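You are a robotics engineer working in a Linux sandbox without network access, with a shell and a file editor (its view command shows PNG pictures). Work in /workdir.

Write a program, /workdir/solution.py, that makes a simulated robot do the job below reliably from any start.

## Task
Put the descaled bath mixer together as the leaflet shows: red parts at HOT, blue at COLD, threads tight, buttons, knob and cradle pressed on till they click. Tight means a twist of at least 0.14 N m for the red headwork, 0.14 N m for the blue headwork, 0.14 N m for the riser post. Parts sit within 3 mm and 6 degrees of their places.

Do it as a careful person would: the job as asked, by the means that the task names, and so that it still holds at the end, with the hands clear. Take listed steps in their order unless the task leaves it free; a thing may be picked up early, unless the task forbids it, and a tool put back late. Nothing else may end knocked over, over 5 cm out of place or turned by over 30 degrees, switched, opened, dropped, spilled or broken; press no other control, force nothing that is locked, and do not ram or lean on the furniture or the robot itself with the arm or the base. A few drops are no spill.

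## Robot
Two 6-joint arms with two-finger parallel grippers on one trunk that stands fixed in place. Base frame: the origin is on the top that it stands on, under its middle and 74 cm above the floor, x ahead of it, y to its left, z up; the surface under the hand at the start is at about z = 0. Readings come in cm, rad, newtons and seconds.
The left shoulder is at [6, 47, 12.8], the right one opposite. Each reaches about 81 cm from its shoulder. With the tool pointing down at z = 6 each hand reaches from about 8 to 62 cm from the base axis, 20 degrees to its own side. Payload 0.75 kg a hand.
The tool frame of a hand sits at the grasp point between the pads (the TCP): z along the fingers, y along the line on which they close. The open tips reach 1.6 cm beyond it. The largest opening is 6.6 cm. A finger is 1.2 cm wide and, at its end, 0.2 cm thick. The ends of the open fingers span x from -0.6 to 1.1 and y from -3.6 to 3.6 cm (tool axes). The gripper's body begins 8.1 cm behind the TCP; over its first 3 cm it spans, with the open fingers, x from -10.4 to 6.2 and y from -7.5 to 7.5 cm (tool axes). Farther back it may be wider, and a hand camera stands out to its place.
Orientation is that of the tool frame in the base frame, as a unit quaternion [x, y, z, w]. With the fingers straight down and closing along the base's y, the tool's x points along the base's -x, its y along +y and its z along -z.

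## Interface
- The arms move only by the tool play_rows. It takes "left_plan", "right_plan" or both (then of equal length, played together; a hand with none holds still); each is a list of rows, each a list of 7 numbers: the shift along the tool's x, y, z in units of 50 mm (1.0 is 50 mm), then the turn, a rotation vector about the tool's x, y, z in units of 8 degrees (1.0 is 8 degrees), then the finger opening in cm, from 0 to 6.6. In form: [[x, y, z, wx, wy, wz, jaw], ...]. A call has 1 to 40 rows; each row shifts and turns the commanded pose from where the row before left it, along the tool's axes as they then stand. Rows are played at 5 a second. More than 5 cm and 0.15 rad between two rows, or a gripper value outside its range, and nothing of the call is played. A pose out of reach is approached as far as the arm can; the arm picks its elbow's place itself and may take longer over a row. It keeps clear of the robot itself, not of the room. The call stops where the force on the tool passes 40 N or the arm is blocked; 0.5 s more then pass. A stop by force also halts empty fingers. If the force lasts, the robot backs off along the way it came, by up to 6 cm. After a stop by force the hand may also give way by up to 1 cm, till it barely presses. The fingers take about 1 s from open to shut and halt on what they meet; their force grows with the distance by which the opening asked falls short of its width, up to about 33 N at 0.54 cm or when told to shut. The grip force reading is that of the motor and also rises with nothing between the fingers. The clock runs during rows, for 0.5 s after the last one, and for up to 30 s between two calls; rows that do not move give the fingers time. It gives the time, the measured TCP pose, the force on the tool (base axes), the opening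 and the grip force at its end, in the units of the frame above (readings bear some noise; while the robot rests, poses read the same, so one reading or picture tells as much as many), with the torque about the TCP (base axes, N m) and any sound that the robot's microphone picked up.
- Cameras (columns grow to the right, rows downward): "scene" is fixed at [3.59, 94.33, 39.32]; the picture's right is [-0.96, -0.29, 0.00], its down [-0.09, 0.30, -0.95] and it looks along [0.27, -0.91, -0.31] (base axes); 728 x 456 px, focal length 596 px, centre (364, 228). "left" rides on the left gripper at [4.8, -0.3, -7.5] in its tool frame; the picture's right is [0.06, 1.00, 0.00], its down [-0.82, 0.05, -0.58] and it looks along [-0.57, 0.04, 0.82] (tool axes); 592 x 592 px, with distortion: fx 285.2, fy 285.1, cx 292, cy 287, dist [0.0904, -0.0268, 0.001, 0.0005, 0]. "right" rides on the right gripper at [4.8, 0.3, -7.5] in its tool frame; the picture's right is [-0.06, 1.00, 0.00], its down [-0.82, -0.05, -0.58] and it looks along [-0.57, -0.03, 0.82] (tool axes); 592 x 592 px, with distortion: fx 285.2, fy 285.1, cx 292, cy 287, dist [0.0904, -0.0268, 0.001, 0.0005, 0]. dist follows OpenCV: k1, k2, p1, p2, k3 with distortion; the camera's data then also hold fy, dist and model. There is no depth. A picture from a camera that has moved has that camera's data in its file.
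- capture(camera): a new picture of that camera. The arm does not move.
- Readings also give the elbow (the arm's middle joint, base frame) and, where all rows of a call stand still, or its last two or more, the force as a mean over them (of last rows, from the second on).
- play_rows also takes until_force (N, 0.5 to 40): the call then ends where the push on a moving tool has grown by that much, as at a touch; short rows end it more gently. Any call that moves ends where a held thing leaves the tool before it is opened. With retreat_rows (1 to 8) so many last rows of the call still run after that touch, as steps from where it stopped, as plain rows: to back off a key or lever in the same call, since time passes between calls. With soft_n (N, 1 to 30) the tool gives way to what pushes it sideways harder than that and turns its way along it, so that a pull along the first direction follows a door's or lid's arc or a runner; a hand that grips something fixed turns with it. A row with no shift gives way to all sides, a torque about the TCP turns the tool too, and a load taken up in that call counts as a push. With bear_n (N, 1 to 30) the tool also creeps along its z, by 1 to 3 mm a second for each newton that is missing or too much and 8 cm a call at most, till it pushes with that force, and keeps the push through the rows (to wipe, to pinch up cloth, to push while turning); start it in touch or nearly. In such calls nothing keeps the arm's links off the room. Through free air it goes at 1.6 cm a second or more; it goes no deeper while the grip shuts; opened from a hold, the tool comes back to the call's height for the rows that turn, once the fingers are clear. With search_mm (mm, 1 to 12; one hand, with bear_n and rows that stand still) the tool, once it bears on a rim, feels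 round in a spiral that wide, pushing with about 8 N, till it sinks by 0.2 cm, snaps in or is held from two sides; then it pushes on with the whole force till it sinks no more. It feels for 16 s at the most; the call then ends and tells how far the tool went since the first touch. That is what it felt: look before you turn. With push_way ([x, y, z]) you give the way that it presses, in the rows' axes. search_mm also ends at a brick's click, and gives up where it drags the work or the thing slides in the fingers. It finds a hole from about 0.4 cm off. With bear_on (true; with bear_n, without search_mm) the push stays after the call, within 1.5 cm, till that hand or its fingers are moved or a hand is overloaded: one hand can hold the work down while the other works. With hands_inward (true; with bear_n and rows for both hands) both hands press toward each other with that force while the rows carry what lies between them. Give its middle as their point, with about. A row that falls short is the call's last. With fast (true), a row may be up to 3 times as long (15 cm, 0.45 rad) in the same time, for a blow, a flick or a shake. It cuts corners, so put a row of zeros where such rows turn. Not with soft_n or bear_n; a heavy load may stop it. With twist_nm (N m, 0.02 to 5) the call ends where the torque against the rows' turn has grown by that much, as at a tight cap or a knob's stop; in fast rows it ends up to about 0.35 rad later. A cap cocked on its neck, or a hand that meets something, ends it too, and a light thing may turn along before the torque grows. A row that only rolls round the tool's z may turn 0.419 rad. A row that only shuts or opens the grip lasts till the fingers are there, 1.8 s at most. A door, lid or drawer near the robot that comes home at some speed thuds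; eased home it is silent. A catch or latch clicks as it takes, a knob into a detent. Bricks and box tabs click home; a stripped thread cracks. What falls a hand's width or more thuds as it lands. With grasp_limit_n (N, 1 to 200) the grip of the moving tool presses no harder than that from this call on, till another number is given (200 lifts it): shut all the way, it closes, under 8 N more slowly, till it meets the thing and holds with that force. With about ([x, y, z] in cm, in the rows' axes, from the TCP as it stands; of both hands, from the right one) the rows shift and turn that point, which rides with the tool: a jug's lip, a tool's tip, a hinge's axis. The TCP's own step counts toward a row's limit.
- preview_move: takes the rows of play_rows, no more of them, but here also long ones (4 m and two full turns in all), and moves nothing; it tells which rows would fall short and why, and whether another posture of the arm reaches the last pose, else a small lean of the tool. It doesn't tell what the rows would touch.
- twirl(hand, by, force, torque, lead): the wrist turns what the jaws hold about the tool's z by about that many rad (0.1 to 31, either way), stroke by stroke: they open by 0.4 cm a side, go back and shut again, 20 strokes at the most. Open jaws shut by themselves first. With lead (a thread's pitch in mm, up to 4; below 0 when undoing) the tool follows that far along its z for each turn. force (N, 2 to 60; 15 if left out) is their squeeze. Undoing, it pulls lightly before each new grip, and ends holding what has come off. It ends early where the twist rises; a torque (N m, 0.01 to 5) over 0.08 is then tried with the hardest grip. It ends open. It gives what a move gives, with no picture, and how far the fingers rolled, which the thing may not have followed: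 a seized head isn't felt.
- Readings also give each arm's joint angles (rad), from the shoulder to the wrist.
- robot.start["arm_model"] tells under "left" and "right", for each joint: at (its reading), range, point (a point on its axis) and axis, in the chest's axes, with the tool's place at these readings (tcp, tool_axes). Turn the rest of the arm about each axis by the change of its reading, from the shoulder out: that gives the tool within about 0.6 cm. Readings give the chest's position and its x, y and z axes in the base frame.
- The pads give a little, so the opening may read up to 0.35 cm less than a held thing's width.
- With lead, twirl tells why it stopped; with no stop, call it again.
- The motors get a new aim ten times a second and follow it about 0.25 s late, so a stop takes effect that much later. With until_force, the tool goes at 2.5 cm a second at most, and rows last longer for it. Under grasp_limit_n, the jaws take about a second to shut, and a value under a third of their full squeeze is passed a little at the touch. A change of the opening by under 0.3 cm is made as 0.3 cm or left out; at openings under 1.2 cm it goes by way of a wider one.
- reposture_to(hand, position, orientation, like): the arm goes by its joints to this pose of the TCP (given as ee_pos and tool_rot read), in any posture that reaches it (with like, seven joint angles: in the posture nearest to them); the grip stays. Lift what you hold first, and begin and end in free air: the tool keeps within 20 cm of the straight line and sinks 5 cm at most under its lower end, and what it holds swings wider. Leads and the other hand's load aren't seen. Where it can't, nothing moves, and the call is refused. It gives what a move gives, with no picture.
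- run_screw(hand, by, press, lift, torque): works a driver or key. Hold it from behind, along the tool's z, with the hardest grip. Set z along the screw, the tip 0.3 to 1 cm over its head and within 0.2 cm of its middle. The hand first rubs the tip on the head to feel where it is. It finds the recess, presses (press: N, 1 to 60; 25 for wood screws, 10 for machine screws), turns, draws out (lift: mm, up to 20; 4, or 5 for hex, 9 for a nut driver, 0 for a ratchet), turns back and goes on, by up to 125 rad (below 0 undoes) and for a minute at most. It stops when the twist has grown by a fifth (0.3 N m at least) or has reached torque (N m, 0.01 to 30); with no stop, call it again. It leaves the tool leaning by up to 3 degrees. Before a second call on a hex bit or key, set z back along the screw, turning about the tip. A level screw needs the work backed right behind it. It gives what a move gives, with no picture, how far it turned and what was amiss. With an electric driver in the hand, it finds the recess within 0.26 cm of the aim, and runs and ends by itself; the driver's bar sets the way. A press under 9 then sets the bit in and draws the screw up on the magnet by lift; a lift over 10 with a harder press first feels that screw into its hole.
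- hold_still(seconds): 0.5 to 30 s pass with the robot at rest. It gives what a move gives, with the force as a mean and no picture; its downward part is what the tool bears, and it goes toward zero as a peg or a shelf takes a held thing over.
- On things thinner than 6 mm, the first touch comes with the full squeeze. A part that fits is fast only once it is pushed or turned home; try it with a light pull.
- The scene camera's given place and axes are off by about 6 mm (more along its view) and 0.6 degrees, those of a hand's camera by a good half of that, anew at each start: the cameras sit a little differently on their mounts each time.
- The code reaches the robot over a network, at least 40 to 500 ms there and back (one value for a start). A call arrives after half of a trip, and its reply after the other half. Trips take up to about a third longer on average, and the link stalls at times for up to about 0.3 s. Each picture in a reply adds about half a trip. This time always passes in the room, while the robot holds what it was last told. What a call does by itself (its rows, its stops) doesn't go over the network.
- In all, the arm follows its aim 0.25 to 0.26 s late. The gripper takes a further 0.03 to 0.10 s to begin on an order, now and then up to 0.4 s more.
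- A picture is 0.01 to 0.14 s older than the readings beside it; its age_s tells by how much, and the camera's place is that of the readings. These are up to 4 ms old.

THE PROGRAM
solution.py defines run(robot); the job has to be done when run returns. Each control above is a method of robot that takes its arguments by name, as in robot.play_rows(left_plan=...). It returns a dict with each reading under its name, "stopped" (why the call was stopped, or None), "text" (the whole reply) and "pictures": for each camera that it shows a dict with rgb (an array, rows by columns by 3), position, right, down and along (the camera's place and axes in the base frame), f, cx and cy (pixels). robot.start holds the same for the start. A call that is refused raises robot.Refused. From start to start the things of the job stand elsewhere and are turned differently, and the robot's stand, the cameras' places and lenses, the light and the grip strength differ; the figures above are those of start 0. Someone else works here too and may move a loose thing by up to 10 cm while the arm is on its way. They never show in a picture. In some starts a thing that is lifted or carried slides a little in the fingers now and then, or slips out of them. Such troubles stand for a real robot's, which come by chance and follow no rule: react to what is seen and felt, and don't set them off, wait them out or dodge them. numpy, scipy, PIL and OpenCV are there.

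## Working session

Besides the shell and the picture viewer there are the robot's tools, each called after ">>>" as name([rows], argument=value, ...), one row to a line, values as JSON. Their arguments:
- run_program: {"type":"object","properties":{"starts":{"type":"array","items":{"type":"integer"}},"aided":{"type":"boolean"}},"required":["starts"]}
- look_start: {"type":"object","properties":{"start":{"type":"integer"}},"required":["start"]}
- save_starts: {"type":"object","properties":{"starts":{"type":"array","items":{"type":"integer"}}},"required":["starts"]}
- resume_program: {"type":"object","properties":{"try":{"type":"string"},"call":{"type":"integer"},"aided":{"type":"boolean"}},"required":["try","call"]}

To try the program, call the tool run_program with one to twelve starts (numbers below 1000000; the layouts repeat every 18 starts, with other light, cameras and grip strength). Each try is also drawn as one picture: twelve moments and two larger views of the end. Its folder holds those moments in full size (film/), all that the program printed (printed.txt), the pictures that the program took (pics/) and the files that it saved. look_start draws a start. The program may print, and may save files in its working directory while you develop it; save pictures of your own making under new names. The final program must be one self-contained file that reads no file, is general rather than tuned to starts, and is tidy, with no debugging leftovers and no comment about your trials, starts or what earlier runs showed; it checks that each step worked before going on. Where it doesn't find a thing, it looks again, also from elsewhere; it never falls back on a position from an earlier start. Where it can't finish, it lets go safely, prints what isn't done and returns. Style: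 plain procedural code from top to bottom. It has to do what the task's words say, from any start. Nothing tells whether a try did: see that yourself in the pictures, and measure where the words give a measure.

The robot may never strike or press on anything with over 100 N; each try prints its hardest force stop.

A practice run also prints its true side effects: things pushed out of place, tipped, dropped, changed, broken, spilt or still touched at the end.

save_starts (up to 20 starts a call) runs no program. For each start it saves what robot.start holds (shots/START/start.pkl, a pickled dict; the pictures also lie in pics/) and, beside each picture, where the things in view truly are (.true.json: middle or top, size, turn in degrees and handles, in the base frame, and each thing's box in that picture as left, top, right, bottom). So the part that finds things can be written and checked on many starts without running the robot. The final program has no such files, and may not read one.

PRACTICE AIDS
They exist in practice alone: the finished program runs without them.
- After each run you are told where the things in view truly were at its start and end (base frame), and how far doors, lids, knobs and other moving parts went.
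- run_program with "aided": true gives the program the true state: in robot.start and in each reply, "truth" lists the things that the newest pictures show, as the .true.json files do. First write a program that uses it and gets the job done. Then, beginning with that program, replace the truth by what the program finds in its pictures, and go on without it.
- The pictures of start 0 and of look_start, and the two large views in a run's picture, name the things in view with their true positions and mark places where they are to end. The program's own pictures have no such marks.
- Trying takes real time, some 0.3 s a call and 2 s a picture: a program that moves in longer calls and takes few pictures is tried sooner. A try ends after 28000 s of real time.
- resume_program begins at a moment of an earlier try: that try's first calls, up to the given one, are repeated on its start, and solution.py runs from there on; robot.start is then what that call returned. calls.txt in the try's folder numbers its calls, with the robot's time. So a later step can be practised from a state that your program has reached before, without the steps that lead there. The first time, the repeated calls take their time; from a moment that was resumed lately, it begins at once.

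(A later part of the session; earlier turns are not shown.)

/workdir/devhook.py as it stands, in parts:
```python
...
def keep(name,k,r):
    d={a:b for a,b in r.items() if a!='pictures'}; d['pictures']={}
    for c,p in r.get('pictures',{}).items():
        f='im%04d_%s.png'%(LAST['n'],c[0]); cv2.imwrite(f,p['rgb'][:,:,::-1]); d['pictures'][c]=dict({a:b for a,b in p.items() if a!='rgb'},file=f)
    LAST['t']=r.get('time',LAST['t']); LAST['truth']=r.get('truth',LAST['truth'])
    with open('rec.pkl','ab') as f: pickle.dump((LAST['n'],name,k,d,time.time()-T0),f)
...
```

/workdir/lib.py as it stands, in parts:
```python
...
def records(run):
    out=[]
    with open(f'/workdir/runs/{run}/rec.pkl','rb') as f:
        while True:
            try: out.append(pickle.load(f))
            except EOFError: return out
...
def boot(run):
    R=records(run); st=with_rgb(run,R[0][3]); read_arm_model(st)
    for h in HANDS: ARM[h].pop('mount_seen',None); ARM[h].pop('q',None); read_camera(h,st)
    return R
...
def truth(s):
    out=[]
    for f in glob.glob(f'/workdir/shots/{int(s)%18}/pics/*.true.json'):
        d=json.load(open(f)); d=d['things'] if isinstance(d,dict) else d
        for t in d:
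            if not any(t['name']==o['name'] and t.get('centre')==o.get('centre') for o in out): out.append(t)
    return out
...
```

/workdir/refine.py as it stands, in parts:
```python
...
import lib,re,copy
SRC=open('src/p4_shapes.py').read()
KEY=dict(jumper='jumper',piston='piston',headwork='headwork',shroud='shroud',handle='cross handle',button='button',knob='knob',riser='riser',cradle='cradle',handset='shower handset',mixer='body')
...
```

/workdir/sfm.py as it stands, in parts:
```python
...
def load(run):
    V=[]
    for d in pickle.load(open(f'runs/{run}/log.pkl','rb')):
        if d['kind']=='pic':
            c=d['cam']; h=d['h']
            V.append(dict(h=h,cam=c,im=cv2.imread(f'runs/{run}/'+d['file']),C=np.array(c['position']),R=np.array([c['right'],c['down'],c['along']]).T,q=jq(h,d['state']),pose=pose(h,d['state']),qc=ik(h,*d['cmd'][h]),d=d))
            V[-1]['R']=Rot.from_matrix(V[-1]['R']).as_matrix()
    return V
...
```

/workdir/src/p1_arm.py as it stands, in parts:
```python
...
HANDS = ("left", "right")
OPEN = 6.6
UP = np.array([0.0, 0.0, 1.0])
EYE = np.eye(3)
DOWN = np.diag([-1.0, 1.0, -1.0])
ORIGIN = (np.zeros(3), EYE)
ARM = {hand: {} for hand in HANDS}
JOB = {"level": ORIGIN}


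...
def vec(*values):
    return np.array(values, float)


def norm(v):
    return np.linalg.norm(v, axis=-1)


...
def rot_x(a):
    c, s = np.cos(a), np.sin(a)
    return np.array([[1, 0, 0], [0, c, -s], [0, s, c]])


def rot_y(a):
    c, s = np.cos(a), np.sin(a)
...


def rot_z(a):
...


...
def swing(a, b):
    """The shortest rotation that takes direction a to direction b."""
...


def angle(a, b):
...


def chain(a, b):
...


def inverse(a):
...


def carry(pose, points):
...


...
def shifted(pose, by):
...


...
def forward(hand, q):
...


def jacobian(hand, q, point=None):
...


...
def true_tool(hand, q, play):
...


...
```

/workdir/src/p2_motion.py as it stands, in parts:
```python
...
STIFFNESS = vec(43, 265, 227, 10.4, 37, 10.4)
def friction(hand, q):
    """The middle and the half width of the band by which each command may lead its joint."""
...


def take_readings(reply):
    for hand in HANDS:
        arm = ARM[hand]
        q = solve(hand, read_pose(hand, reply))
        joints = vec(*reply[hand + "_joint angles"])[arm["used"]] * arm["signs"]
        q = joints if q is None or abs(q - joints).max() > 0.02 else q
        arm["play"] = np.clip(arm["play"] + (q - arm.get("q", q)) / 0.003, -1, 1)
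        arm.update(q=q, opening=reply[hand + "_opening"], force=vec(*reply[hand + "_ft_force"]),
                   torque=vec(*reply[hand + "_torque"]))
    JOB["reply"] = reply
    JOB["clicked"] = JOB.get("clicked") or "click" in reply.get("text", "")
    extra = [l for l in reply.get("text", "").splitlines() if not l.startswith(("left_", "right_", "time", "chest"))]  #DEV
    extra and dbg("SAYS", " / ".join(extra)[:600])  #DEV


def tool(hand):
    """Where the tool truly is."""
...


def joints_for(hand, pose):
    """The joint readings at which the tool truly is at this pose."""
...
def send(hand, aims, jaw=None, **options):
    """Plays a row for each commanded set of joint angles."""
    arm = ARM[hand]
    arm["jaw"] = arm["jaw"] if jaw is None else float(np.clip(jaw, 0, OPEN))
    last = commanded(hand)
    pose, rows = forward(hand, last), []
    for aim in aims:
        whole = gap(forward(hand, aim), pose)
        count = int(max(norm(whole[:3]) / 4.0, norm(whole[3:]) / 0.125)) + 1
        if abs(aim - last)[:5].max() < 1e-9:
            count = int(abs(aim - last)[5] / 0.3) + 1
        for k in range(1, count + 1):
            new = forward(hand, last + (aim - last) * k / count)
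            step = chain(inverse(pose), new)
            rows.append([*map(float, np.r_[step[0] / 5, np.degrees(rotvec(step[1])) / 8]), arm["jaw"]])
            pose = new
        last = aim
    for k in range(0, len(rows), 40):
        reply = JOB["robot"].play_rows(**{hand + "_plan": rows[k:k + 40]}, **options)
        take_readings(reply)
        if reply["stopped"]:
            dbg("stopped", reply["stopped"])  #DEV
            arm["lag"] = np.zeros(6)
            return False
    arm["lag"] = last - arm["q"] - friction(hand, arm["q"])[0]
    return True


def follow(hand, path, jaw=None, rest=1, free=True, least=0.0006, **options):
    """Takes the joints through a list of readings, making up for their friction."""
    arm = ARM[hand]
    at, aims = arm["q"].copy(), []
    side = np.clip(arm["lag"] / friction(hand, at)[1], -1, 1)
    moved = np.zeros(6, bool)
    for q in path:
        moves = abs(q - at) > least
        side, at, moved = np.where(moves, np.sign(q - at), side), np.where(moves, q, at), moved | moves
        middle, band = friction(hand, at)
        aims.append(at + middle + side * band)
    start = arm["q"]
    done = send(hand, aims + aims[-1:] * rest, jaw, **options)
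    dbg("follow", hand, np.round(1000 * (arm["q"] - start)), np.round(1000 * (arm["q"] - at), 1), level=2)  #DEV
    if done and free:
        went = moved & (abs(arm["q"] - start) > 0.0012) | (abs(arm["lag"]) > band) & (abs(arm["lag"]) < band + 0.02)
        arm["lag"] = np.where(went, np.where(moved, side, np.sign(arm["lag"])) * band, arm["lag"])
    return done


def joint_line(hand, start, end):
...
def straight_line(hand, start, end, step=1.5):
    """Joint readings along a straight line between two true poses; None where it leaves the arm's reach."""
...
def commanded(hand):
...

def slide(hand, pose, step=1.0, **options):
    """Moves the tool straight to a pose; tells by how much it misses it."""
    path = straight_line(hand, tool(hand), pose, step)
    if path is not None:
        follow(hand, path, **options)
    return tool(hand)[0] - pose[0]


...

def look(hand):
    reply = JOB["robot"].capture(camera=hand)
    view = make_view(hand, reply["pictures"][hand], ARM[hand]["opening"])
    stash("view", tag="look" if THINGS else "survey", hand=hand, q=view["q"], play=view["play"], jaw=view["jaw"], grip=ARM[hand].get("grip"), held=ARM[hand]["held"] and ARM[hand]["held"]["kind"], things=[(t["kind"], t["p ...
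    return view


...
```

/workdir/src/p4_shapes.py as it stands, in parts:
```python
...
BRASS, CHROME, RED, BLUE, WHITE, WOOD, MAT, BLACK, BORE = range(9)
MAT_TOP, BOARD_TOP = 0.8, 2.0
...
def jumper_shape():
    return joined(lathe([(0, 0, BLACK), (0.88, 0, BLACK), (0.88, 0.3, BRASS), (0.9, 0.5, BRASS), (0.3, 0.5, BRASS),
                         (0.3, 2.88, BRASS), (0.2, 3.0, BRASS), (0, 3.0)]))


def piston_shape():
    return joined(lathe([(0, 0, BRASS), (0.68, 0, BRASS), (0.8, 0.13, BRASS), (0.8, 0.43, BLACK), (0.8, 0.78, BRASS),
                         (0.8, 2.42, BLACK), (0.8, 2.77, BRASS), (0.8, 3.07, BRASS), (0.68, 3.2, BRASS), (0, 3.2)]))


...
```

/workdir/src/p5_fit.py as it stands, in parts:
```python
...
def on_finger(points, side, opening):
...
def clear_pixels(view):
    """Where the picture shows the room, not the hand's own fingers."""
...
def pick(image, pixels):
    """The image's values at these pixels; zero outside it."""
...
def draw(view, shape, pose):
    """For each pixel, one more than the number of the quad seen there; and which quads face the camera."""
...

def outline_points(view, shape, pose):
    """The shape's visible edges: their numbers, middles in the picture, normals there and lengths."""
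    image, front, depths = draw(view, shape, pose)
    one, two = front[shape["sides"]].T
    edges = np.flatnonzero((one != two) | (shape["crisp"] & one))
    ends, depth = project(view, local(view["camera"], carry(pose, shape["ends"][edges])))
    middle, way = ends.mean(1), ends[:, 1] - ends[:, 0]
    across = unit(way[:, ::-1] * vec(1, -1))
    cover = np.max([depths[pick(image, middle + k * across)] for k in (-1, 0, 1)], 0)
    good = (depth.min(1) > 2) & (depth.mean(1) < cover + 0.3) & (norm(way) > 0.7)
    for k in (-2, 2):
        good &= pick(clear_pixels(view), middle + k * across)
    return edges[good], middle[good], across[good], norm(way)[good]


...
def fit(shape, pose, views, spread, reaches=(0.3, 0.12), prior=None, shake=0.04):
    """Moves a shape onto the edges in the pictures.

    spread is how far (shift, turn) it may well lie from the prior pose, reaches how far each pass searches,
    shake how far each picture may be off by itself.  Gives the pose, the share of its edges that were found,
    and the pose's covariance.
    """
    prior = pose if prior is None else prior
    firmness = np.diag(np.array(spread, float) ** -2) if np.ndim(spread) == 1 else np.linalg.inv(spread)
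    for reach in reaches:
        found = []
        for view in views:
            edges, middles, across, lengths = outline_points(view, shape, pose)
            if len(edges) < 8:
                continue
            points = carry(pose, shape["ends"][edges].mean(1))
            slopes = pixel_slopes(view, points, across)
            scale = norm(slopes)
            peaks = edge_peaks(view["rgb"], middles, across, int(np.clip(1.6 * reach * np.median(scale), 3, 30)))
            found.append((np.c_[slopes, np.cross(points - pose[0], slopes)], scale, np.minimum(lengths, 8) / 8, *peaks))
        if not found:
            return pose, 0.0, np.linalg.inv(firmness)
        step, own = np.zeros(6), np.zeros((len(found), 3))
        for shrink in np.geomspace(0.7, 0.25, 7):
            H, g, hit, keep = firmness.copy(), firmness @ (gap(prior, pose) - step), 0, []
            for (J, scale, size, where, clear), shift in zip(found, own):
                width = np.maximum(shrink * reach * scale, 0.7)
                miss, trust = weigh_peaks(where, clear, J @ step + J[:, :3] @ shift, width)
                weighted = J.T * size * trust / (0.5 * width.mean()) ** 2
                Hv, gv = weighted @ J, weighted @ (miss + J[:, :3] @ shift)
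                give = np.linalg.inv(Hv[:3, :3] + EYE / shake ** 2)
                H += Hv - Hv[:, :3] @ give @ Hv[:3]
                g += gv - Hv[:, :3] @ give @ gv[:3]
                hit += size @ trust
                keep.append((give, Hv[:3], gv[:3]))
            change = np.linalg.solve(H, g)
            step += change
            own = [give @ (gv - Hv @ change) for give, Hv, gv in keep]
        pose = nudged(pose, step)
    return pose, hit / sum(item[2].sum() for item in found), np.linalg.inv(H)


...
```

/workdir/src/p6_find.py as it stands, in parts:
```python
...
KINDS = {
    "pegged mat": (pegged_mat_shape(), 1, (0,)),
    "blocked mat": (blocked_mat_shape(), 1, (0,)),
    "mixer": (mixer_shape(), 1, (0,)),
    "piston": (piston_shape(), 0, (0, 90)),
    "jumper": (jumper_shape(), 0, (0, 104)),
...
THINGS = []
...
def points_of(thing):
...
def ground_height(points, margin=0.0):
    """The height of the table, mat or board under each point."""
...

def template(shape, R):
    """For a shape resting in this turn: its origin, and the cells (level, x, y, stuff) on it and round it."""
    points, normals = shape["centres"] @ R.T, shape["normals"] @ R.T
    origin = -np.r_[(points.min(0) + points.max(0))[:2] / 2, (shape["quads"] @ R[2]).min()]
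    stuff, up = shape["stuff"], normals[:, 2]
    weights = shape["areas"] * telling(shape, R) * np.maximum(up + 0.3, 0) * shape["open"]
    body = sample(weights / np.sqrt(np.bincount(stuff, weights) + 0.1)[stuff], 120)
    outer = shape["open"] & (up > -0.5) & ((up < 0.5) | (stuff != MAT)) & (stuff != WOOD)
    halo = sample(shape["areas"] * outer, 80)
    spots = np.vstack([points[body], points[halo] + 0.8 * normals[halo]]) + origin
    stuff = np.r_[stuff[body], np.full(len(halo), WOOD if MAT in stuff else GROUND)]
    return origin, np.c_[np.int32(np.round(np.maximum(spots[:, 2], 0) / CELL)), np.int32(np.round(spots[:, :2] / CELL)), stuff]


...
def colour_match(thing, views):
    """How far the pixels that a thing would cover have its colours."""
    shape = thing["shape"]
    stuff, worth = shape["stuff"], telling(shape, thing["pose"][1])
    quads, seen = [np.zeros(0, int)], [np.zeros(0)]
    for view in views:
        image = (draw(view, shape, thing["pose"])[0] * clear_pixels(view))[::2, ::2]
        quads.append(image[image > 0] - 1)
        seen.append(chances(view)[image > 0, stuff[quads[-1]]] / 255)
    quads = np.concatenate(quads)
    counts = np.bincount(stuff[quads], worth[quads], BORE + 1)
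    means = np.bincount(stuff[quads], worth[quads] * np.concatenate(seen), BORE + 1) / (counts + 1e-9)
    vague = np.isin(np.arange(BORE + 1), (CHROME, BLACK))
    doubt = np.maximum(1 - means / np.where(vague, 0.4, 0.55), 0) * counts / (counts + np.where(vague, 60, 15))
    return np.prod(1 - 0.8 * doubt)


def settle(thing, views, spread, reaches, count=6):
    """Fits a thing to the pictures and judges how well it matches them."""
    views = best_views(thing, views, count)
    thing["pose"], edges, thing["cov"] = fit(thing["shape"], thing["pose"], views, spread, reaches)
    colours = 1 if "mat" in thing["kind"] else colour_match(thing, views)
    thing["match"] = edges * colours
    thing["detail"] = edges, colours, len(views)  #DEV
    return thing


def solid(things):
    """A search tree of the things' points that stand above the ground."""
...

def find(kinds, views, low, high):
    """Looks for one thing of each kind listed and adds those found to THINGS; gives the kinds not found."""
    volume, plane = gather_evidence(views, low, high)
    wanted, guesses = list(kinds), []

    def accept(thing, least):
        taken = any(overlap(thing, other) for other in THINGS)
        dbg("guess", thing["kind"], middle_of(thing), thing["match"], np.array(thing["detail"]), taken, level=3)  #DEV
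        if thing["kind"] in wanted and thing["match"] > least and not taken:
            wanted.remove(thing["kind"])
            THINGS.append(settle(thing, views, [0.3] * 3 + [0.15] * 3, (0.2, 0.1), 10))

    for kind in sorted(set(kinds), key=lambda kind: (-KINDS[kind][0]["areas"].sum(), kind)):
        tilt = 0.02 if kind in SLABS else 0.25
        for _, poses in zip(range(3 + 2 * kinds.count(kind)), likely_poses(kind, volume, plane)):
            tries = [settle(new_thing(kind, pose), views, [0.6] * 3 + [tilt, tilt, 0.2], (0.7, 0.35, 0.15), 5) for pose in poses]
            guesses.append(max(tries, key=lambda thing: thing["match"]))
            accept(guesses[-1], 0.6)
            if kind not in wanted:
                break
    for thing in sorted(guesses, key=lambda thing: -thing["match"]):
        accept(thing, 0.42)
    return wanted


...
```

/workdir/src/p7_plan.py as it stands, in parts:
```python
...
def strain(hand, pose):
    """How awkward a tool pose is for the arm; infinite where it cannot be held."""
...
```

```bash
cd /workdir && ls start0 start0/pics runs/009_start0 | head -40; python3 - <<'E'
import json
d=json.load(open('/workdir/shots/0/pics/000_scene.true.json'))
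d=d['things'] if isinstance(d,dict) else d
for t in d[:30]: print({k:v for k,v in t.items() if k!='box'})
E
```

```text
runs/009_start0:
calls.txt
dbg.txt
film
film.png
im0000_l.png
im0000_r.png
im0000_s.png
im0003_l.png
im0005_l.png
im0007_l.png
im0009_l.png
im0011_l.png
im0013_l.png
im0015_l.png
im0017_l.png
im0019_l.png
im0022_r.png
im0024_r.png
im0026_r.png
im0028_r.png
im0030_r.png
im0032_r.png
im0034_r.png
im0036_r.png
im0038_r.png
im0041_l.png
im0047_l.png
im0049_l.png
im0057_l.png
im0062_l.png
im0064_l.png
im0070_l.png
im0072_l.png
im0080_l.png
im0085_l.png
im0087_l.png
im0093_l.png
im0095_l.png
im0103_l.png
{'name': 'bath mixer body', 'centre': [33.8, 4.1, 4.6], 'size': [27.0, 15.2, 9.2], 'yaw': -94.0, 'tilt': 0, 'foot_top_z': [0.0, 9.3]}
{'name': 'washer jumper', 'centre': [31.7, 36.3, 2.3], 'size': [1.8, 1.8, 3.0], 'yaw': -176.0, 'tilt': 0, 'foot_top_z': [0.8, 3.8]}
{'name': 'bell shroud', 'centre': [47.2, 42.3, 2.0], 'size': [4.1, 4.1, 3.1], 'yaw': -56.0, 'tilt': 13, 'foot_top_z': [-0.1, 4.1]}
{'name': 'washer jumper', 'centre': [36.9, 40.8, 2.3], 'size': [1.8, 1.8, 3.0], 'yaw': -4.0, 'tilt': 0, 'foot_top_z': [0.8, 3.8]}
{'name': 'bell shroud', 'centre': [42.0, 20.7, 2.2], 'size': [4.1, 4.1, 3.1], 'yaw': 9.0, 'tilt': 21, 'foot_top_z': [-0.2, 4.5]}
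{'name': 'diverter piston', 'centre': [31.2, 25.8, 2.4], 'size': [1.6, 1.6, 3.2], 'yaw': -102.0, 'tilt': 0, 'foot_top_z': [0.8, 4.0]}
{'name': 'cross handle', 'centre': [23.8, -20.8, 1.8], 'size': [5.6, 5.6, 2.0], 'yaw': -172.0, 'tilt': 0, 'foot_top_z': [0.8, 2.8]}
{'name': 'cross handle', 'centre': [21.1, -31.8, 1.8], 'size': [5.6, 5.6, 2.0], 'yaw': -76.0, 'tilt': 0, 'foot_top_z': [0.8, 2.8]}
{'name': 'shower handset', 'centre': [39.0, -26.5, 3.4], 'size': [19.9, 5.2, 4.7], 'yaw': -94.0, 'tilt': 6, 'foot_top_z': [0.8, 6.0]}
{'name': 'red headwork', 'centre': [25.4, 43.2, 1.1], 'size': [2.6, 3.0, 6.8], 'yaw': 128.0, 'tilt': 98, 'foot_top_z': [-1.3, 3.5]}
{'name': 'red index button', 'centre': [26.2, 30.5, 1.5], 'size': [2.1, 2.1, 1.4], 'yaw': 33.0, 'tilt': 0, 'foot_top_z': [0.8, 2.2]}
{'name': 'blue headwork', 'centre': [47.1, 34.9, 2.1], 'size': [2.6, 3.0, 6.8], 'yaw': -26.0, 'tilt': 90, 'foot_top_z': [0.8, 3.4]}
{'name': 'blue index button', 'centre': [22.2, 12.6, 0.7], 'size': [2.1, 2.1, 1.4], 'yaw': -145.0, 'tilt': 0, 'foot_top_z': [0.0, 1.4]}
{'name': 'diverter knob', 'centre': [35.9, 24.3, 1.9], 'size': [2.1, 2.1, 2.2], 'yaw': 179.0, 'tilt': 0, 'foot_top_z': [0.8, 3.0]}
{'name': 'riser post', 'centre': [32.0, -19.4, 6.2], 'size': [3.6, 3.6, 10.7], 'yaw': -94.0, 'tilt': 0, 'foot_top_z': [0.8, 11.5]}
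{'name': 'handset cradle', 'centre': [31.2, -30.9, 3.1], 'size': [8.2, 4.5, 4.6], 'yaw': -94.0, 'tilt': 0, 'foot_top_z': [0.8, 5.4]}
```

```bash
cd /workdir && cat mont.py && python3 - <<'E'
import cv2,numpy as np,glob
r='runs/009_start0/'
fs=['im0049_l.png','im0137_l.png','im0155_l.png','im0177_l.png']
ims=[cv2.imread(r+f) for f in fs]
cv2.imwrite('v/a.png',np.vstack([np.hstack(ims[:2]),np.hstack(ims[2:])]))
E
```

```text
import sys,cv2,numpy as np
def mont(files,out,cols=3,scale=1.0,labels=None):
    ims=[cv2.imread(f) if isinstance(f,str) else f for f in files]
    ims=[cv2.resize(i,None,fx=scale,fy=scale,interpolation=cv2.INTER_AREA if scale<1 else cv2.INTER_CUBIC) for i in ims]
    h=max(i.shape[0] for i in ims); w=max(i.shape[1] for i in ims)
    rows=(len(ims)+cols-1)//cols
    M=np.zeros((rows*h,cols*w,3),np.uint8)
    for k,i in enumerate(ims):
        M[k//cols*h:k//cols*h+i.shape[0],k%cols*w:k%cols*w+i.shape[1]]=i
        lab=labels[k] if labels else (files[k].split('/')[-1] if isinstance(files[k],str) else str(k))
        cv2.putText(M,lab,(k%cols*w+3,k//cols*h+14),0,0.45,(0,255,255),1)
    cv2.imwrite(out,M)
if __name__=='__main__':
    mont(sys.argv[4:],sys.argv[1],int(sys.argv[2]),float(sys.argv[3]))
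```

View /workdir/v/a.png

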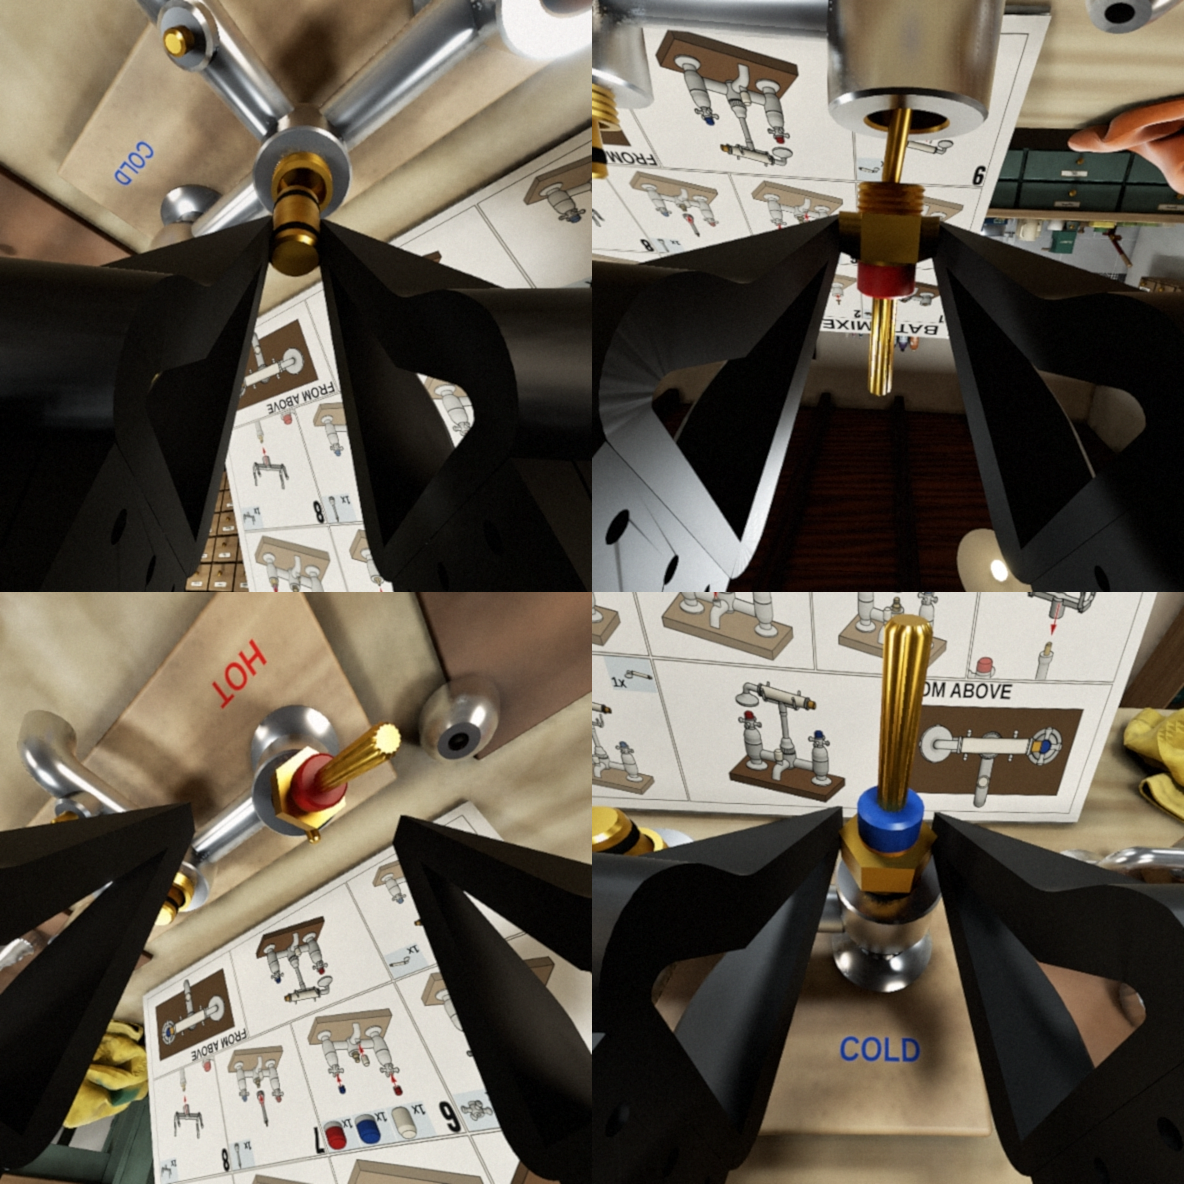

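```bash
cd /workdir && cat > t_reach.py <<'E'
from lib import *
R=boot('009_start0')
print({k:v for k,v in R[60][3].items() if k not in('text','pictures','truth')}.keys())
print(ARM['left']['low'],ARM['left']['high'],ARM['left']['upper'],ARM['left']['fore'],ARM['left']['hand'])
for s in range(18):
    m=[t for t in truth(s) if t['name']=='bath mixer body']
    if not m: print(s,'none'); continue
    m=m[0]; Rz=rot_z(rad(m['yaw'])); M=(vec(*m['centre'])*vec(1,1,0)+Rz@vec(0,2.3,0),Rz); out=[]
    for x,z in((-9,11),(9,11),(0,13.7),(0,21.4)):
        p=carry(M,vec(x,0,z)); out.append('%s %.2f'%(p[:2].round(),min(min(strain(h,(p,rot_z(a)@DOWN)) for a in (0,1.5,-1.5)) for h in HANDS)))
    print(s,m['yaw'],' | '.join(out))
for run in glob.glob('runs/009*'):
    print(run,[(r[0],r[3]['heard']) for r in records(run[5:]) if r[3].get('heard')])
E
python3 t_reach.py
```

```text
dict_keys(['stopped', 'time', 'left_ee_pos', 'left_tool_rot', 'left_ft_force', 'left_torque', 'left_opening', 'left_grasp_force', 'left_joint angles', 'left_elbow', 'right_ee_pos', 'right_tool_rot', 'right_ft_force', 'right_torque', 'right_opening', 'right_grasp_force', 'right_joint angles', 'right_elbow', "left joints allow a turn about the tool's z of", 'chest position', 'chest axes'])
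[-3.05 -1.82  0.03 -3.05 -1.83 -3.05] [3.05 1.22 3.11 3.05 2.2  3.05] [ 5.96  0.   30.  ] 29.993916049375162 19.971362635956986
0 -94.0 [37. 13.] 0.04 | [35. -5.] 0.05 | [36.  4.] 0.06 | [36.  4.] 1.42
1 -80.0 [32. 11.] 0.04 | [35. -7.] 0.04 | [33.  2.] 0.05 | [33.  2.] 1.32
2 117.0 [ 30. -10.] 0.04 | [22.  6.] 0.03 | [26. -2.] 0.04 | [26. -2.] 0.05
3 105.0 [36. -8.] 0.05 | [31. 10.] 0.04 | [33.  1.] 0.17 | [33.  1.] inf
4 -76.0 [33. 12.] 0.04 | [38. -6.] 0.05 | [36.  3.] 0.07 | [36.  3.] inf
5 -95.0 [36. 10.] 0.04 | [35. -8.] 0.04 | [35.  1.] 0.53 | [35.  1.] inf
6 -165.0 [34.  1.] 0.06 | [17. -3.] 0.03 | [25. -1.] 0.04 | [25. -1.] 0.22
7 -82.0 [37.  6.] 0.05 | [ 39. -11.] 0.05 | [38. -3.] 0.70 | [38. -3.] inf
8 -16.0 [20.  9.] 0.03 | [37.  4.] 0.05 | [28.  6.] 0.04 | [28.  6.] 0.05
9 -85.0 [32. 11.] 0.04 | [33. -7.] 0.04 | [33.  2.] 0.05 | [33.  2.] 1.02
10 -76.0 [31. 13.] 0.04 | [35. -5.] 0.05 | [33.  4.] 0.05 | [33.  4.] 0.50
11 -90.0 [28. 10.] 0.04 | [28. -8.] 0.04 | [28.  1.] 0.05 | [28.  1.] 0.66
12 -173.0 [39. -5.] 0.06 | [22. -7.] 0.03 | [30. -6.] 0.04 | [30. -6.] 0.05
13 -76.0 [33. 13.] 0.04 | [38. -4.] 0.06 | [36.  5.] 0.05 | [36.  5.] 0.87
14 9.0 [21. -5.] 0.03 | [39. -2.] 0.76 | [30. -3.] 0.04 | [30. -3.] 0.27
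15 -96.0 [39.  5.] 0.06 | [ 37. -13.] 0.04 | [38. -4.] 0.33 | [38. -4.] inf
16 -127.0 [40.  5.] 0.11 | [ 29. -10.] 0.04 | [34. -3.] 0.06 | [34. -3.] inf
17 -87.0 [40. 13.] 0.05 | [41. -5.] 0.21 | [40.  4.] 0.81 | [40.  4.] inf
runs/009_start3 [(328, 'snap'), (355, 'snap'), (458, 'snap')]
runs/009_start9 []
runs/009_start0 [(262, 'thud')]
runs/009_start5 [(338, 'snap'), (364, 'snap')]
runs/009_start2 [(216, 'thud'), (320, 'snap')]
runs/009_start11 [(325, 'snap'), (373, 'snap')]
```

```bash
cd /workdir && mkdir -p old && cp -r src old/src_009 && python3 - <<'E'
import re
def sub(f,a,b,n=1):
    s=open(f).read(); assert s.count(a)>=1,(f,a); open(f,'w').write(s.replace(a,b) if n==0 else s.replace(a,b,n))
# ---- p1
sub('src/p1_arm.py','''JOB = {"level": ORIGIN}
''','''JOB = {"level": ORIGIN, "tried": [], "clicks": 0}


class Setback(Exception):
    """Something did not go as planned; the step goes on from how things then stand."""
''')
# ---- p2
f='src/p2_motion.py'
sub(f,'''    JOB["reply"] = reply
    JOB["clicked"] = JOB.get("clicked") or "click" in reply.get("text", "")
    extra = [l for l in reply.get("text", "").splitlines() if not l.startswith(("left_", "right_", "time", "chest"))]  #DEV
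    extra and dbg("SAYS", " / ".join(extra)[:600])  #DEV
''','''    JOB["clicks"] += any(sound in str(reply.get("heard")) for sound in ("snap", "click"))
    reply.get("heard") and dbg("HEARD", reply["heard"])  #DEV
''')
sub(f,'''    for k in range(0, len(rows), 40):
        reply = JOB["robot"].play_rows(**{hand + "_plan": rows[k:k + 40]}, **options)
        take_readings(reply)
        if reply["stopped"]:
            dbg("stopped", reply["stopped"])  #DEV
            arm["lag"] = np.zeros(6)
            return False
    arm["lag"] = last - arm["q"] - friction(hand, arm["q"])[0]
    return True
''','''    for k in range(0, len(rows), 40):
        try:
            reply = JOB["robot"].play_rows(**{hand + "_plan": rows[k:k + 40]}, **options)
        except JOB["robot"].Refused as refusal:
            raise Setback(f"a move was refused: {refusal}")
        take_readings(reply)
        arm["lag"] = np.zeros(6) if reply["stopped"] else last - arm["q"] - friction(hand, arm["q"])[0]
        reply["stopped"] and dbg("stopped", reply["stopped"])  #DEV
        if reply["stopped"] and options:
            return False
        if reply["stopped"] or arm["held"] and arm["opening"] < arm["squeezed"] / 2:
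            raise Setback(reply["stopped"] or "the part slipped out")
    return True
''')
sub(f,'''def follow(hand, path, jaw=None, rest=1, free=True, least=0.0006, **options):''','''def follow(hand, path, jaw=None, rest=1, free=True):''')
sub(f,'''moves = abs(q - at) > least''','''moves = abs(q - at) > 0.0006''')
sub(f,'''    done = send(hand, aims + aims[-1:] * rest, jaw, **options)
''','''    send(hand, aims + aims[-1:] * rest, jaw)
''')
sub(f,'''    if done and free:''','''    if free:''')
sub(f,'''band, arm["lag"])
    return done
''','''band, arm["lag"])
''')
s=open(f).read()
a=s.index('def slide('); b=s.index('def look(')
s=s[:a]+'''def slide(hand, pose, step=1.0, **manner):
    """Moves the tool straight to a pose; tells by how much it misses it."""
    path = straight_line(hand, tool(hand), pose, step)
    if path is None:
        raise Setback("a pose is out of reach")
    follow(hand, path, **manner)
    return tool(hand)[0] - pose[0]


def rise(hand, height):
    """Lifts the tool straight up, or from the shoulder where the arm does not reach that far."""
    q = ARM[hand]["q"]
    for straight in (height, height / 2, height / 4, 0):
        pose = shifted(tool(hand), straight * UP)
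        if strain(hand, pose) < np.inf or not straight:
            path = straight_line(hand, tool(hand), pose) or [q]
            swung = joint_line(hand, path[-1], path[-1] - vec(0, (height - straight) / 45, 0, 0, 0, 0))
            return follow(hand, path + swung)


def push(hand, force, point):
    """Leans on what the tool touches at a point, by leading the joints as far as that force bends them."""
    q = ARM[hand]["q"]
    middle, band = friction(hand, q)
    torques = jacobian(hand, q, point + forward(hand, q)[0] - tool(hand)[0])[:3].T @ force / 100
    start, end = commanded(hand), q + middle + torques / STIFFNESS + band / 2 * np.tanh(torques / STIFFNESS / band)
    send(hand, [start + (end - start) * min(k / 4, 1) for k in range(1, 7)])


def relax(hand):
    """Takes the load off what the tool touches."""
    send(hand, [commanded(hand) - ARM[hand]["lag"]])


def set_jaw(hand, opening):
    send(hand, [commanded(hand)] * 2, opening)


'''+s[b:]
open(f,'w').write(s)
# ---- p4
f='src/p4_shapes.py'
sub(f,'''(0, 0, BLACK), (0.88, 0, BLACK), (0.88, 0.3, BRASS), (0.9, 0.5, BRASS), (0.3, 0.5, BRASS),
                         (0.3, 2.88, BRASS), (0.2, 3.0, BRASS), (0, 3.0)]))''','''(0, 0, BLACK), (0.9, 0, BLACK), (0.9, 0.3, BRASS), (0.91, 0.5, BRASS), (0.31, 0.5, BRASS),
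                         (0.31, 2.88, BRASS), (0.21, 3.0, BRASS), (0, 3.0)]))''')
sub(f,'''[(0, 0, BRASS), (0.68, 0, BRASS), (0.8, 0.13, BRASS), (0.8, 0.43, BLACK), (0.8, 0.78, BRASS),
                         (0.8, 2.42, BLACK), (0.8, 2.77, BRASS), (0.8, 3.07, BRASS), (0.68, 3.2, BRASS), (0, 3.2)]''','''[(0, 0, BRASS), (0.69, 0, BRASS), (0.815, 0.13, BRASS), (0.815, 0.43, BLACK), (0.815, 0.78, BRASS),
                         (0.815, 2.42, BLACK), (0.815, 2.77, BRASS), (0.815, 3.07, BRASS), (0.69, 3.2, BRASS), (0, 3.2)]''')
# ---- p5
f='src/p5_fit.py'
sub(f,'''def outline_points(''','''def behind(view, things):
    """The view, with the depth from which on these things hide others."""
    depth = np.full(view["rgb"].shape[:2], 1e3)
    for thing in things:
        image, _, depths = draw(view, thing["shape"], thing["pose"])
        depth = np.minimum(depth, depths[image])
    return dict(view, depth=depth)


def outline_points(''')
sub(f,'''    good = (depth.min(1) > 2)''','''    if "depth" in view:
        cover = np.minimum(cover, pick(view["depth"], middle))
    good = (depth.min(1) > 2)''')
sub(f,'''            found.append((np.c_[slopes, np.cross(points - pose[0], slopes)], scale, np.minimum(lengths, 8) / 8, *peaks))
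''','''            ray = 0.6 * (points.mean(0) - view["camera"][0]) / norm(middles.std(0))
            found.append((np.c_[slopes, np.cross(points - pose[0], slopes)], scale, np.minimum(lengths, 8) / 8, *peaks,
                          np.linalg.inv(shake ** 2 * EYE + np.outer(ray, ray))))
''')
sub(f,'for (J, scale, size, where, clear), shift in zip(found, own):','for (J, scale, size, where, clear, steadiness), shift in zip(found, own):')
sub(f,'np.linalg.inv(Hv[:3, :3] + EYE / shake ** 2)','np.linalg.inv(Hv[:3, :3] + steadiness)')
sub(f,'''    shake how far each picture may be off by itself.  Gives the pose, the share of its edges that were found,
    and the pose's covariance.
''','''    shake how far each picture may be off by itself, besides a doubt about the distance that it tells.
    Gives the pose and the share of its edges that were found.
''')
sub(f,'return pose, 0.0, np.linalg.inv(firmness)','return pose, 0.0')
sub(f,'for item in found), np.linalg.inv(H)','for item in found)')
# ---- p6
f='src/p6_find.py'
sub(f,'''        image = (draw(view, shape, thing["pose"])[0] * clear_pixels(view))[::2, ::2]
''','''        image, _, depths = draw(view, shape, thing["pose"])
        image = (image * clear_pixels(view) * (depths[image] < view.get("depth", 1e3) + 0.3))[::2, ::2]
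''')
sub(f,'''thing["pose"], edges, thing["cov"] = fit(''','''thing["pose"], edges = fit(''')
sub(f,'''def template(shape, R):
    """For a shape resting in this turn: its origin, and the cells (level, x, y, stuff) on it and round it."""
    points, normals = shape["centres"] @ R.T, shape["normals"] @ R.T
    origin = -np.r_[(points.min(0) + points.max(0))[:2] / 2, (shape["quads"] @ R[2]).min()]
''','''def resting_origin(shape, R):
    """Where a shape's origin is when it rests in this turn with its middle over the frame's origin."""
    points = shape["centres"] @ R.T
    return -np.r_[(points.min(0) + points.max(0))[:2] / 2, (shape["quads"] @ R[2]).min()]


def template(shape, R):
    """For a shape resting in this turn: its origin, and the cells (level, x, y, stuff) on it and round it."""
    points, normals, origin = shape["centres"] @ R.T, shape["normals"] @ R.T, resting_origin(shape, R)
''')
sub(f,'def find(kinds, views, low, high):','def find(kinds, views, low, high, least=0.42):')
sub(f,'''    def accept(thing, least):''','''    def accept(thing, match):''')
sub(f,'''thing["match"] > least and not taken''','''thing["match"] > match and not taken''')
sub(f,'accept(thing, 0.42)','accept(thing, least)')
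E
cat > src/p7_plan.py <<'E'


# ---------------------------------------------------------------- planning
# A grip is the pose of the tool in the frame of the part that it holds.
# A goal is a place on the mixer, or a pose on the table; its mouth is the height from which a part is lowered.

PAD = vec(0.25, 0, 0.8)
TIP = vec(0.33, 0, 1.6)
BACK_OFF = vec(-1.5, 0, -2.5)
LENGTHWISE = vec(1, 0, 0)

# The ways to hold each part: a point between the pads, the part's axis there, its width, the tool's turns round
# that axis (first, step), the least and the most that the tool may lean to it, and how much less good that hold is.
HOLDS = {
    "piston": [(z * UP, UP, 1.6, (0, 15), (0, 110), 0) for z in (2.5, 2.9)],
    "jumper": [(z * UP, UP, 0.6, (0, 15), (0, 130), 0) for z in (2.0, 2.6)],
    "headwork": [(1.5 * UP, UP, 2.8, (0, 30), (0, 110), 0), (1.8 * UP, UP, 2.8, (0, 30), (0, 110), 0),
                 (3.1 * UP, UP, 1.84, (0, 15), (0, 90), 1), (4.4 * UP, UP, 0.8, (0, 15), (0, 110), 2)],
    "shroud": [(1.3 * UP, UP, 4.0, (0, 15), (0, 180), 0)],
    "handle": [(1.5 * UP, UP, 2.2, (45, 90), (0, 20), 0)]
    + [(rot_z(k * np.pi / 2) @ vec(1.9, 0, 1.2), rot_z(k * np.pi / 2)[:, 0], 0.9, (0, 180), (30, 150), 5) for k in range(4)],
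    "knob": [(1.4 * UP, UP, 2.1, (0, 15), (0, 180), 0)],
    "button": [(z * UP, UP, 2.1, (0, 15), (0, 180), 0) for z in (0.8, 1.1)],
    "riser": [(z * UP, UP, 1.4, (0, 15), (0, 110), 0) for z in (4.4, 6.0)],
    "cradle": [(1.3 * UP, UP, 1.8, (0, 180), (0, 40), 0), (0.8 * UP, UP, 1.8, (0, 30), (50, 180), 1.5)],
    "handset": [(vec(-0.8, 0, 0), LENGTHWISE, 2.2, (0, 15), (50, 130), 0)]}


def box_points(low, high, step):
    axes = [np.linspace(a, b, int((b - a) / step + 0.99) + 1) for a, b in zip(low, high)]
    return np.stack(np.meshgrid(*axes), -1).reshape(-1, 3)


FINGER = np.vstack([box_points((np.interp(back, (-1.6, 7), (-0.16, -3.2)), np.interp(back, (-1.6, 7), (0, 0.8)), -back),
                               (np.interp(back, (-1.6, 7), (0.83, 2.9)), np.interp(back, (-1.6, 4.4), (0.15, 2.7)), -back),
                               1.3 + 0.3 * back)
                    for back in (-1.6, -1.2, -0.7, -0.1, 0.7, 1.7, 3, 4.4, 6.5)])
PALM = np.vstack([box_points((-4, -7.5, -11.5), (3, 7.5, -8.1), 3.5), box_points((-11.5, -2.2, -13.5), (-5.5, 2.2, -8.3), 3),
                  box_points((4, -1, -10), (6.2, 1, -7.3), 3), box_points((-3.5, -3.5, -23), (3.5, 3.5, -15), 4)])


def cheapest(options):
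    return min(options, key=lambda option: option["cost"], default={"cost": np.inf})


def mixer():
    return next(thing for thing in THINGS if thing["kind"] == "mixer")


def all_but(thing):
    return [other for other in THINGS if other is not thing]


def levelled(R):
    return swing(R[:, 2], UP) @ R


def seat_of(goal, spin=0.0):
    if "pose" in goal:
        return goal["pose"][0], goal["pose"][1] @ rot_z(spin)
    return carry(mixer()["pose"], goal["place"]), levelled(mixer()["pose"][1]) @ rot_z(spin)


def spins_of(kind, goal):
    """The turns about its own axis in which a part may be brought to a goal."""
    count = 24 if goal.get("how") == "screw" else KINDS[kind][1] or 24
    return np.linspace(0, 2 * np.pi, count, endpoint=False)


def hand_points(opening):
    """Points on the hand, and the distance that each should keep."""
    points = np.vstack([on_finger(FINGER, -1, opening), on_finger(FINGER, 1, opening), PALM])
    return points, np.interp(-points[:, 2], (-1.6, 0, 8), (0.5, 0.6, 2.0))


def room(poses, points, margins, tree):
    """For each pose, the least share of its margin that a point keeps from the things and the ground."""
    placed = np.array([carry(pose, points) for pose in poses])
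    height = placed[..., 2] - ground_height(placed, 0.2)
    distance = tree.query(placed, distance_upper_bound=np.max(margins))[0]
    return np.minimum((np.minimum(distance, 0.35 + np.minimum(height, 3 * height)) / margins).min(1), 1)


def crowding(poses, opening, tree):
    """The cost of how near the hand comes to things at these poses."""
    share = room(poses, *hand_points(opening), tree).min()
    return 6 * (1 - share) + 20 * max(0, 0.55 - share) if share > 0.3 else np.inf


def strain(hand, pose):
    """How awkward a tool pose is for the arm; infinite where it cannot be held."""
    arm, q = ARM[hand], joints_for(hand, pose)
    if q is None:
        return np.inf
    bend = q[2] - np.arctan2(arm["upper"][0], arm["upper"][2])
    spare = np.r_[q - arm["low"], arm["high"] - q, q[4] - 0.25, bend - 0.25]
    if spare.min() < 0.06:
        return np.inf
    return 0.02 / spare.min() + 3 * max(0, 0.7 - bend) + 2 * max(0, 0.7 - q[4]) + 0.03 * abs(q[[3, 5]]).sum()


def effort(hand, poses):
    """The cost of working at the first of these tool poses by way of the others; what was tried before costs more."""
    position, R = poses[0]
    again = sum(norm(position - at[0]) < 2.5 and np.trace(R.T @ at[1]) > 2.7 for at in JOB["tried"])
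    return max(strain(hand, pose) for pose in poses) + 0.8 * angle(R[:, 2], -UP) + 1.5 * again


def grips_of(kind):
    """Yields each grip of a part, with its cost and a key that is the same for grips that differ only by their turn."""
    for number, (point, axis, width, (first, step), (least, most), cost) in enumerate(HOLDS[kind.split()[-1]]):
        leans = [lean for lean in range(-170, 190, 10) if least <= abs(lean) <= most]
        for shallow, lean, turn in product((0, 0.35), leans, range(first, 360, step)):
            R = swing(UP, axis) @ rot_z(np.radians(turn)) @ rot_y(np.radians(lean)) @ DOWN
            yield {"grip": (point - R @ (PAD + shallow * UP), R), "point": point, "axis": axis, "width": width,
                   "key": (number, shallow, lean), "cost": cost + 3 * shallow}


def alike_poses(thing):
    """The thing's pose, with a round one's y axis level; a piston also the other way round."""
    position, R = thing["pose"]
    if KINDS[thing["kind"]][1] == 0:
        R = rot_z(np.arctan2(R[1, 2], R[0, 2])) @ rot_y(angle(R[:, 2], UP))
    if thing["kind"] == "piston":
        return [(position, R), chain((position, R), (3.2 * UP, rot_y(np.pi)))]
    return [(position, R)]


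def pick_options(thing, things):
    """All ways to take a thing where it lies among these things, the best first."""
    tree, options = solid(things), []
    for pose, option in product(alike_poses(thing), grips_of(thing["kind"])):
        at = chain(pose, option["grip"])
        if at[1][2, 2] > -0.6 or abs(at[1][2, 1]) > 0.5:
            continue
        hover = shifted(at, 5 * UP)
        efforts = {hand: effort(hand, [at, hover]) for hand in HANDS if strain(hand, at) < np.inf}
        if not efforts:
            continue
        cost, spare = crowding([at, shifted(at, 1.5 * UP)], option["width"] + 1.5, tree), 1.5
        if cost > 2:
            cost, spare = min((cost, spare), (1.5 + crowding([at, shifted(at, 1.5 * UP)], option["width"] + 0.9, tree), 0.9))
        if cost < np.inf:
            cost = max(cost, crowding([hover], OPEN, tree)) + option["cost"] + abs(at[1][2, 1])
            options += [dict(option, cost=cost + efforts[hand], hand=hand, at=at, spare=spare) for hand in efforts]
    return sorted([option for option in options if option["cost"] < np.inf], key=lambda option: option["cost"])


def release_height(goal, grip):
    """How far above its seat a part has to be let go, for the fingers to stay over the mouth of a bore."""
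    if goal.get("how") != "drop":
        return 0.0
    return max(goal["mouth"] - carry(grip, FINGER[FINGER[:, 2] > -1])[:, 2].min() + 0.4, 0)


def put_cost(option, goal, spin, tree):
    at, release = chain(seat_of(goal, spin), option["grip"]), release_height(goal, option["grip"])
    poses = [shifted(at, release * UP), shifted(at, (goal["mouth"] + 0.9) * UP)]
    cost = effort(option["hand"], poses) + release
    if cost == np.inf or goal.get("how") == "drop" and release > goal["mouth"] - 0.4:
        return np.inf
    return cost + max(crowding(poses, option["width"] + 1.0, tree), crowding([shifted(at, 3.5 * UP)], OPEN, tree))


def direct_plan(thing, goal, options):
    """The best of these ways to hold a thing for bringing it to a goal, with the spin that it has there."""
    tree, spins, known, best = solid(all_but(thing)), spins_of(thing["kind"], goal), set(), {"cost": np.inf}
    for option in options:
        if option["cost"] > best["cost"]:
            break
        if len(spins) <= 6 or (option["hand"], option["key"]) not in known:
            known.add((option["hand"], option["key"]))
            best = cheapest([best] + [dict(option, cost=option["cost"] + put_cost(option, goal, spin, tree), goal=goal, spin=spin)
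                                      for spin in spins])
    return best


def free_spots(thing):
    """Level places with room round them, first those that both hands reach."""
    grid = np.mgrid[14:44:2, -40:41:2, 0:1].reshape(3, -1).T * 1.0
    reach = min(norm(thing["shape"]["centres"][:, :2]).max() + 2.5, 11)
    flat = ground_height(grid, reach - 1.5) == ground_height(grid, 1.5 - reach)
    grid[:, 2] = ground_height(grid)
    others = solid(all_but(thing))
    clear = np.min([others.query(grid + z * UP)[0] for z in (1, 4, 7)], 0)
    far = np.max([norm(grid - ARM[hand]["shoulder"]) for hand in HANDS], 0) - 1.5 * np.minimum(clear, 7)
    spots = []
    for k in np.argsort(far):
        if flat[k] and clear[k] > reach and grid[k, 2] < BOARD_TOP and all(norm(grid[k] - spot) > 7 for spot in spots):
            spots.append(grid[k])
    return spots


def relay_plan(thing, goal, options):
    """A way to set a thing down so that it can then be brought to its goal, or at least lies more nearly upright."""
    kind, best = thing["kind"], {"cost": np.inf}
    tilts = KINDS[kind][2][:1] + tuple(tilt for tilt in KINDS[kind][2] if 70 < tilt < 110)[:1] + (25, 50, 75)
    for tilt, spot in product(tilts, free_spots(thing)[:6]):
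        repeats = 1 if tilt else KINDS[kind][1] or 8
        for yaw in np.arange(0, 6.2 / repeats, np.pi / 4):
            R = rot_z(yaw) @ rot_x(np.radians(tilt))
            rest = {"pose": (spot + resting_origin(thing["shape"], R), R), "mouth": 0.3}
            first = direct_plan(thing, rest, options)
            if first["cost"] < best["cost"] - 1:
                there, then = dict(thing, pose=rest["pose"]), 0 if goal is None else 20
                if goal and tilt in KINDS[kind][2]:
                    then = min(then, direct_plan(thing, goal, pick_options(there, all_but(thing) + [there]))["cost"])
                best = cheapest([best, dict(first, cost=first["cost"] + then + 1)])
        if best["cost"] < 7 + tilt / 10 or best["cost"] < np.inf and tilt not in KINDS[kind][2]:
            break
    return best


def best_plan(thing, goal, options):
    plan = direct_plan(thing, goal, options) if goal else {"cost": np.inf}
    return cheapest([plan, relay_plan(thing, goal, options)]) if plan["cost"] > 5 and options else plan


def clearing_plan(thing, goal):
    """A way to move a loose neighbour that keeps the hand from a thing."""
    loose = [other for other in all_but(thing) if other["kind"].split()[-1] in HOLDS]
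    apart = [cKDTree(points_of(other)).query(points_of(thing))[0].min() for other in loose]
    for other in [loose[k] for k in np.argsort(apart)[:3] if apart[k] < 8]:
        if best_plan(thing, goal, pick_options(thing, all_but(other)))["cost"] < 12:
            plan = best_plan(other, None, pick_options(other, THINGS))
            if plan["cost"] < 8:
                return dict(plan, thing=other)
    return {"cost": np.inf}


def plan_fetch(things, goal):
    """Which thing to take up next and how, on the way to having one of these at the goal."""
    options = [pick_options(thing, THINGS) for thing in things]
    plan = cheapest(dict(direct_plan(thing, goal, ways), thing=thing) for thing, ways in zip(things, options))
    if plan["cost"] > 5:
        plan = cheapest(dict(best_plan(thing, goal, ways), thing=thing) for thing, ways in zip(things, options))
    if plan["cost"] > 13:
        plan = cheapest([plan] + [clearing_plan(thing, goal) for thing in things])
    return plan


def travel(hand, pose, jaw=None):
    """Takes the tool to a pose, lifting the arm from the shoulder as far as the way needs."""
    arm, start, goal = ARM[hand], ARM[hand]["q"], joints_for(hand, pose)
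    if goal is None:
        raise Setback("a pose is out of reach")
    points, margins = hand_points(arm["opening"] if jaw is None else jaw)
    if arm["held"]:
        load = carry(inverse(arm["grip"]), arm["held"]["shape"]["centres"][::12])
        points, margins = np.vstack([points, load]), np.r_[margins, np.full(len(load), 0.6)]
    tree, lift, best = solid(all_but(arm["held"])), vec(0, -0.08, 0, 0, 0, 0), {"cost": np.inf}
    for up, down in sorted(product(range(7), range(7)), key=sum):
        corners = [start, start + lift * up, goal + lift * down, goal]
        legs = [joint_line(hand, a, b) for a, b in zip(corners, corners[1:])]
        path = np.array([start] + sum(legs, []))
        poses = [true_tool(hand, q, arm["play"]) for q in np.vstack([path[1:-1], (path[1:] + path[:-1]) / 2])]
        away = np.array([min(norm(on[0] - end) for end in (tool(hand)[0], pose[0])) for on in poses])
        share = room(poses, points, margins + np.minimum(0.3 * away, 1.5)[:, None], tree)[away > 1]
        best = cheapest([best, {"cost": 0.03 * (up + down) + 4 * (1 - share.min(initial=1)), "legs": legs}])
        if best["cost"] <= 0.03 * (up + down + 1):
            break
    dbg("travel", hand, best["cost"], level=1 if best["cost"] > 1.5 else 2)  #DEV
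    follow(hand, sum([leg + leg[-1:] for leg in best["legs"] if abs(leg[-1] - start).max() > 1e-9], []) or [goal], jaw)


def park(hand):
    """Takes a hand to its own side, out of the other's way."""
    pose = vec(22, 46 * np.sign(ARM[hand]["shoulder"][1]), 24), DOWN
    if abs(joints_for(hand, pose) - ARM[hand]["q"]).max() < 0.2:
        return
    if THINGS:
        travel(hand, pose)
    else:
        follow(hand, joint_line(hand, ARM[hand]["q"], joints_for(hand, pose)))


def work_with(hand):
    park(HANDS[1 - HANDS.index(hand)])
E
```

```text
(no output)
```

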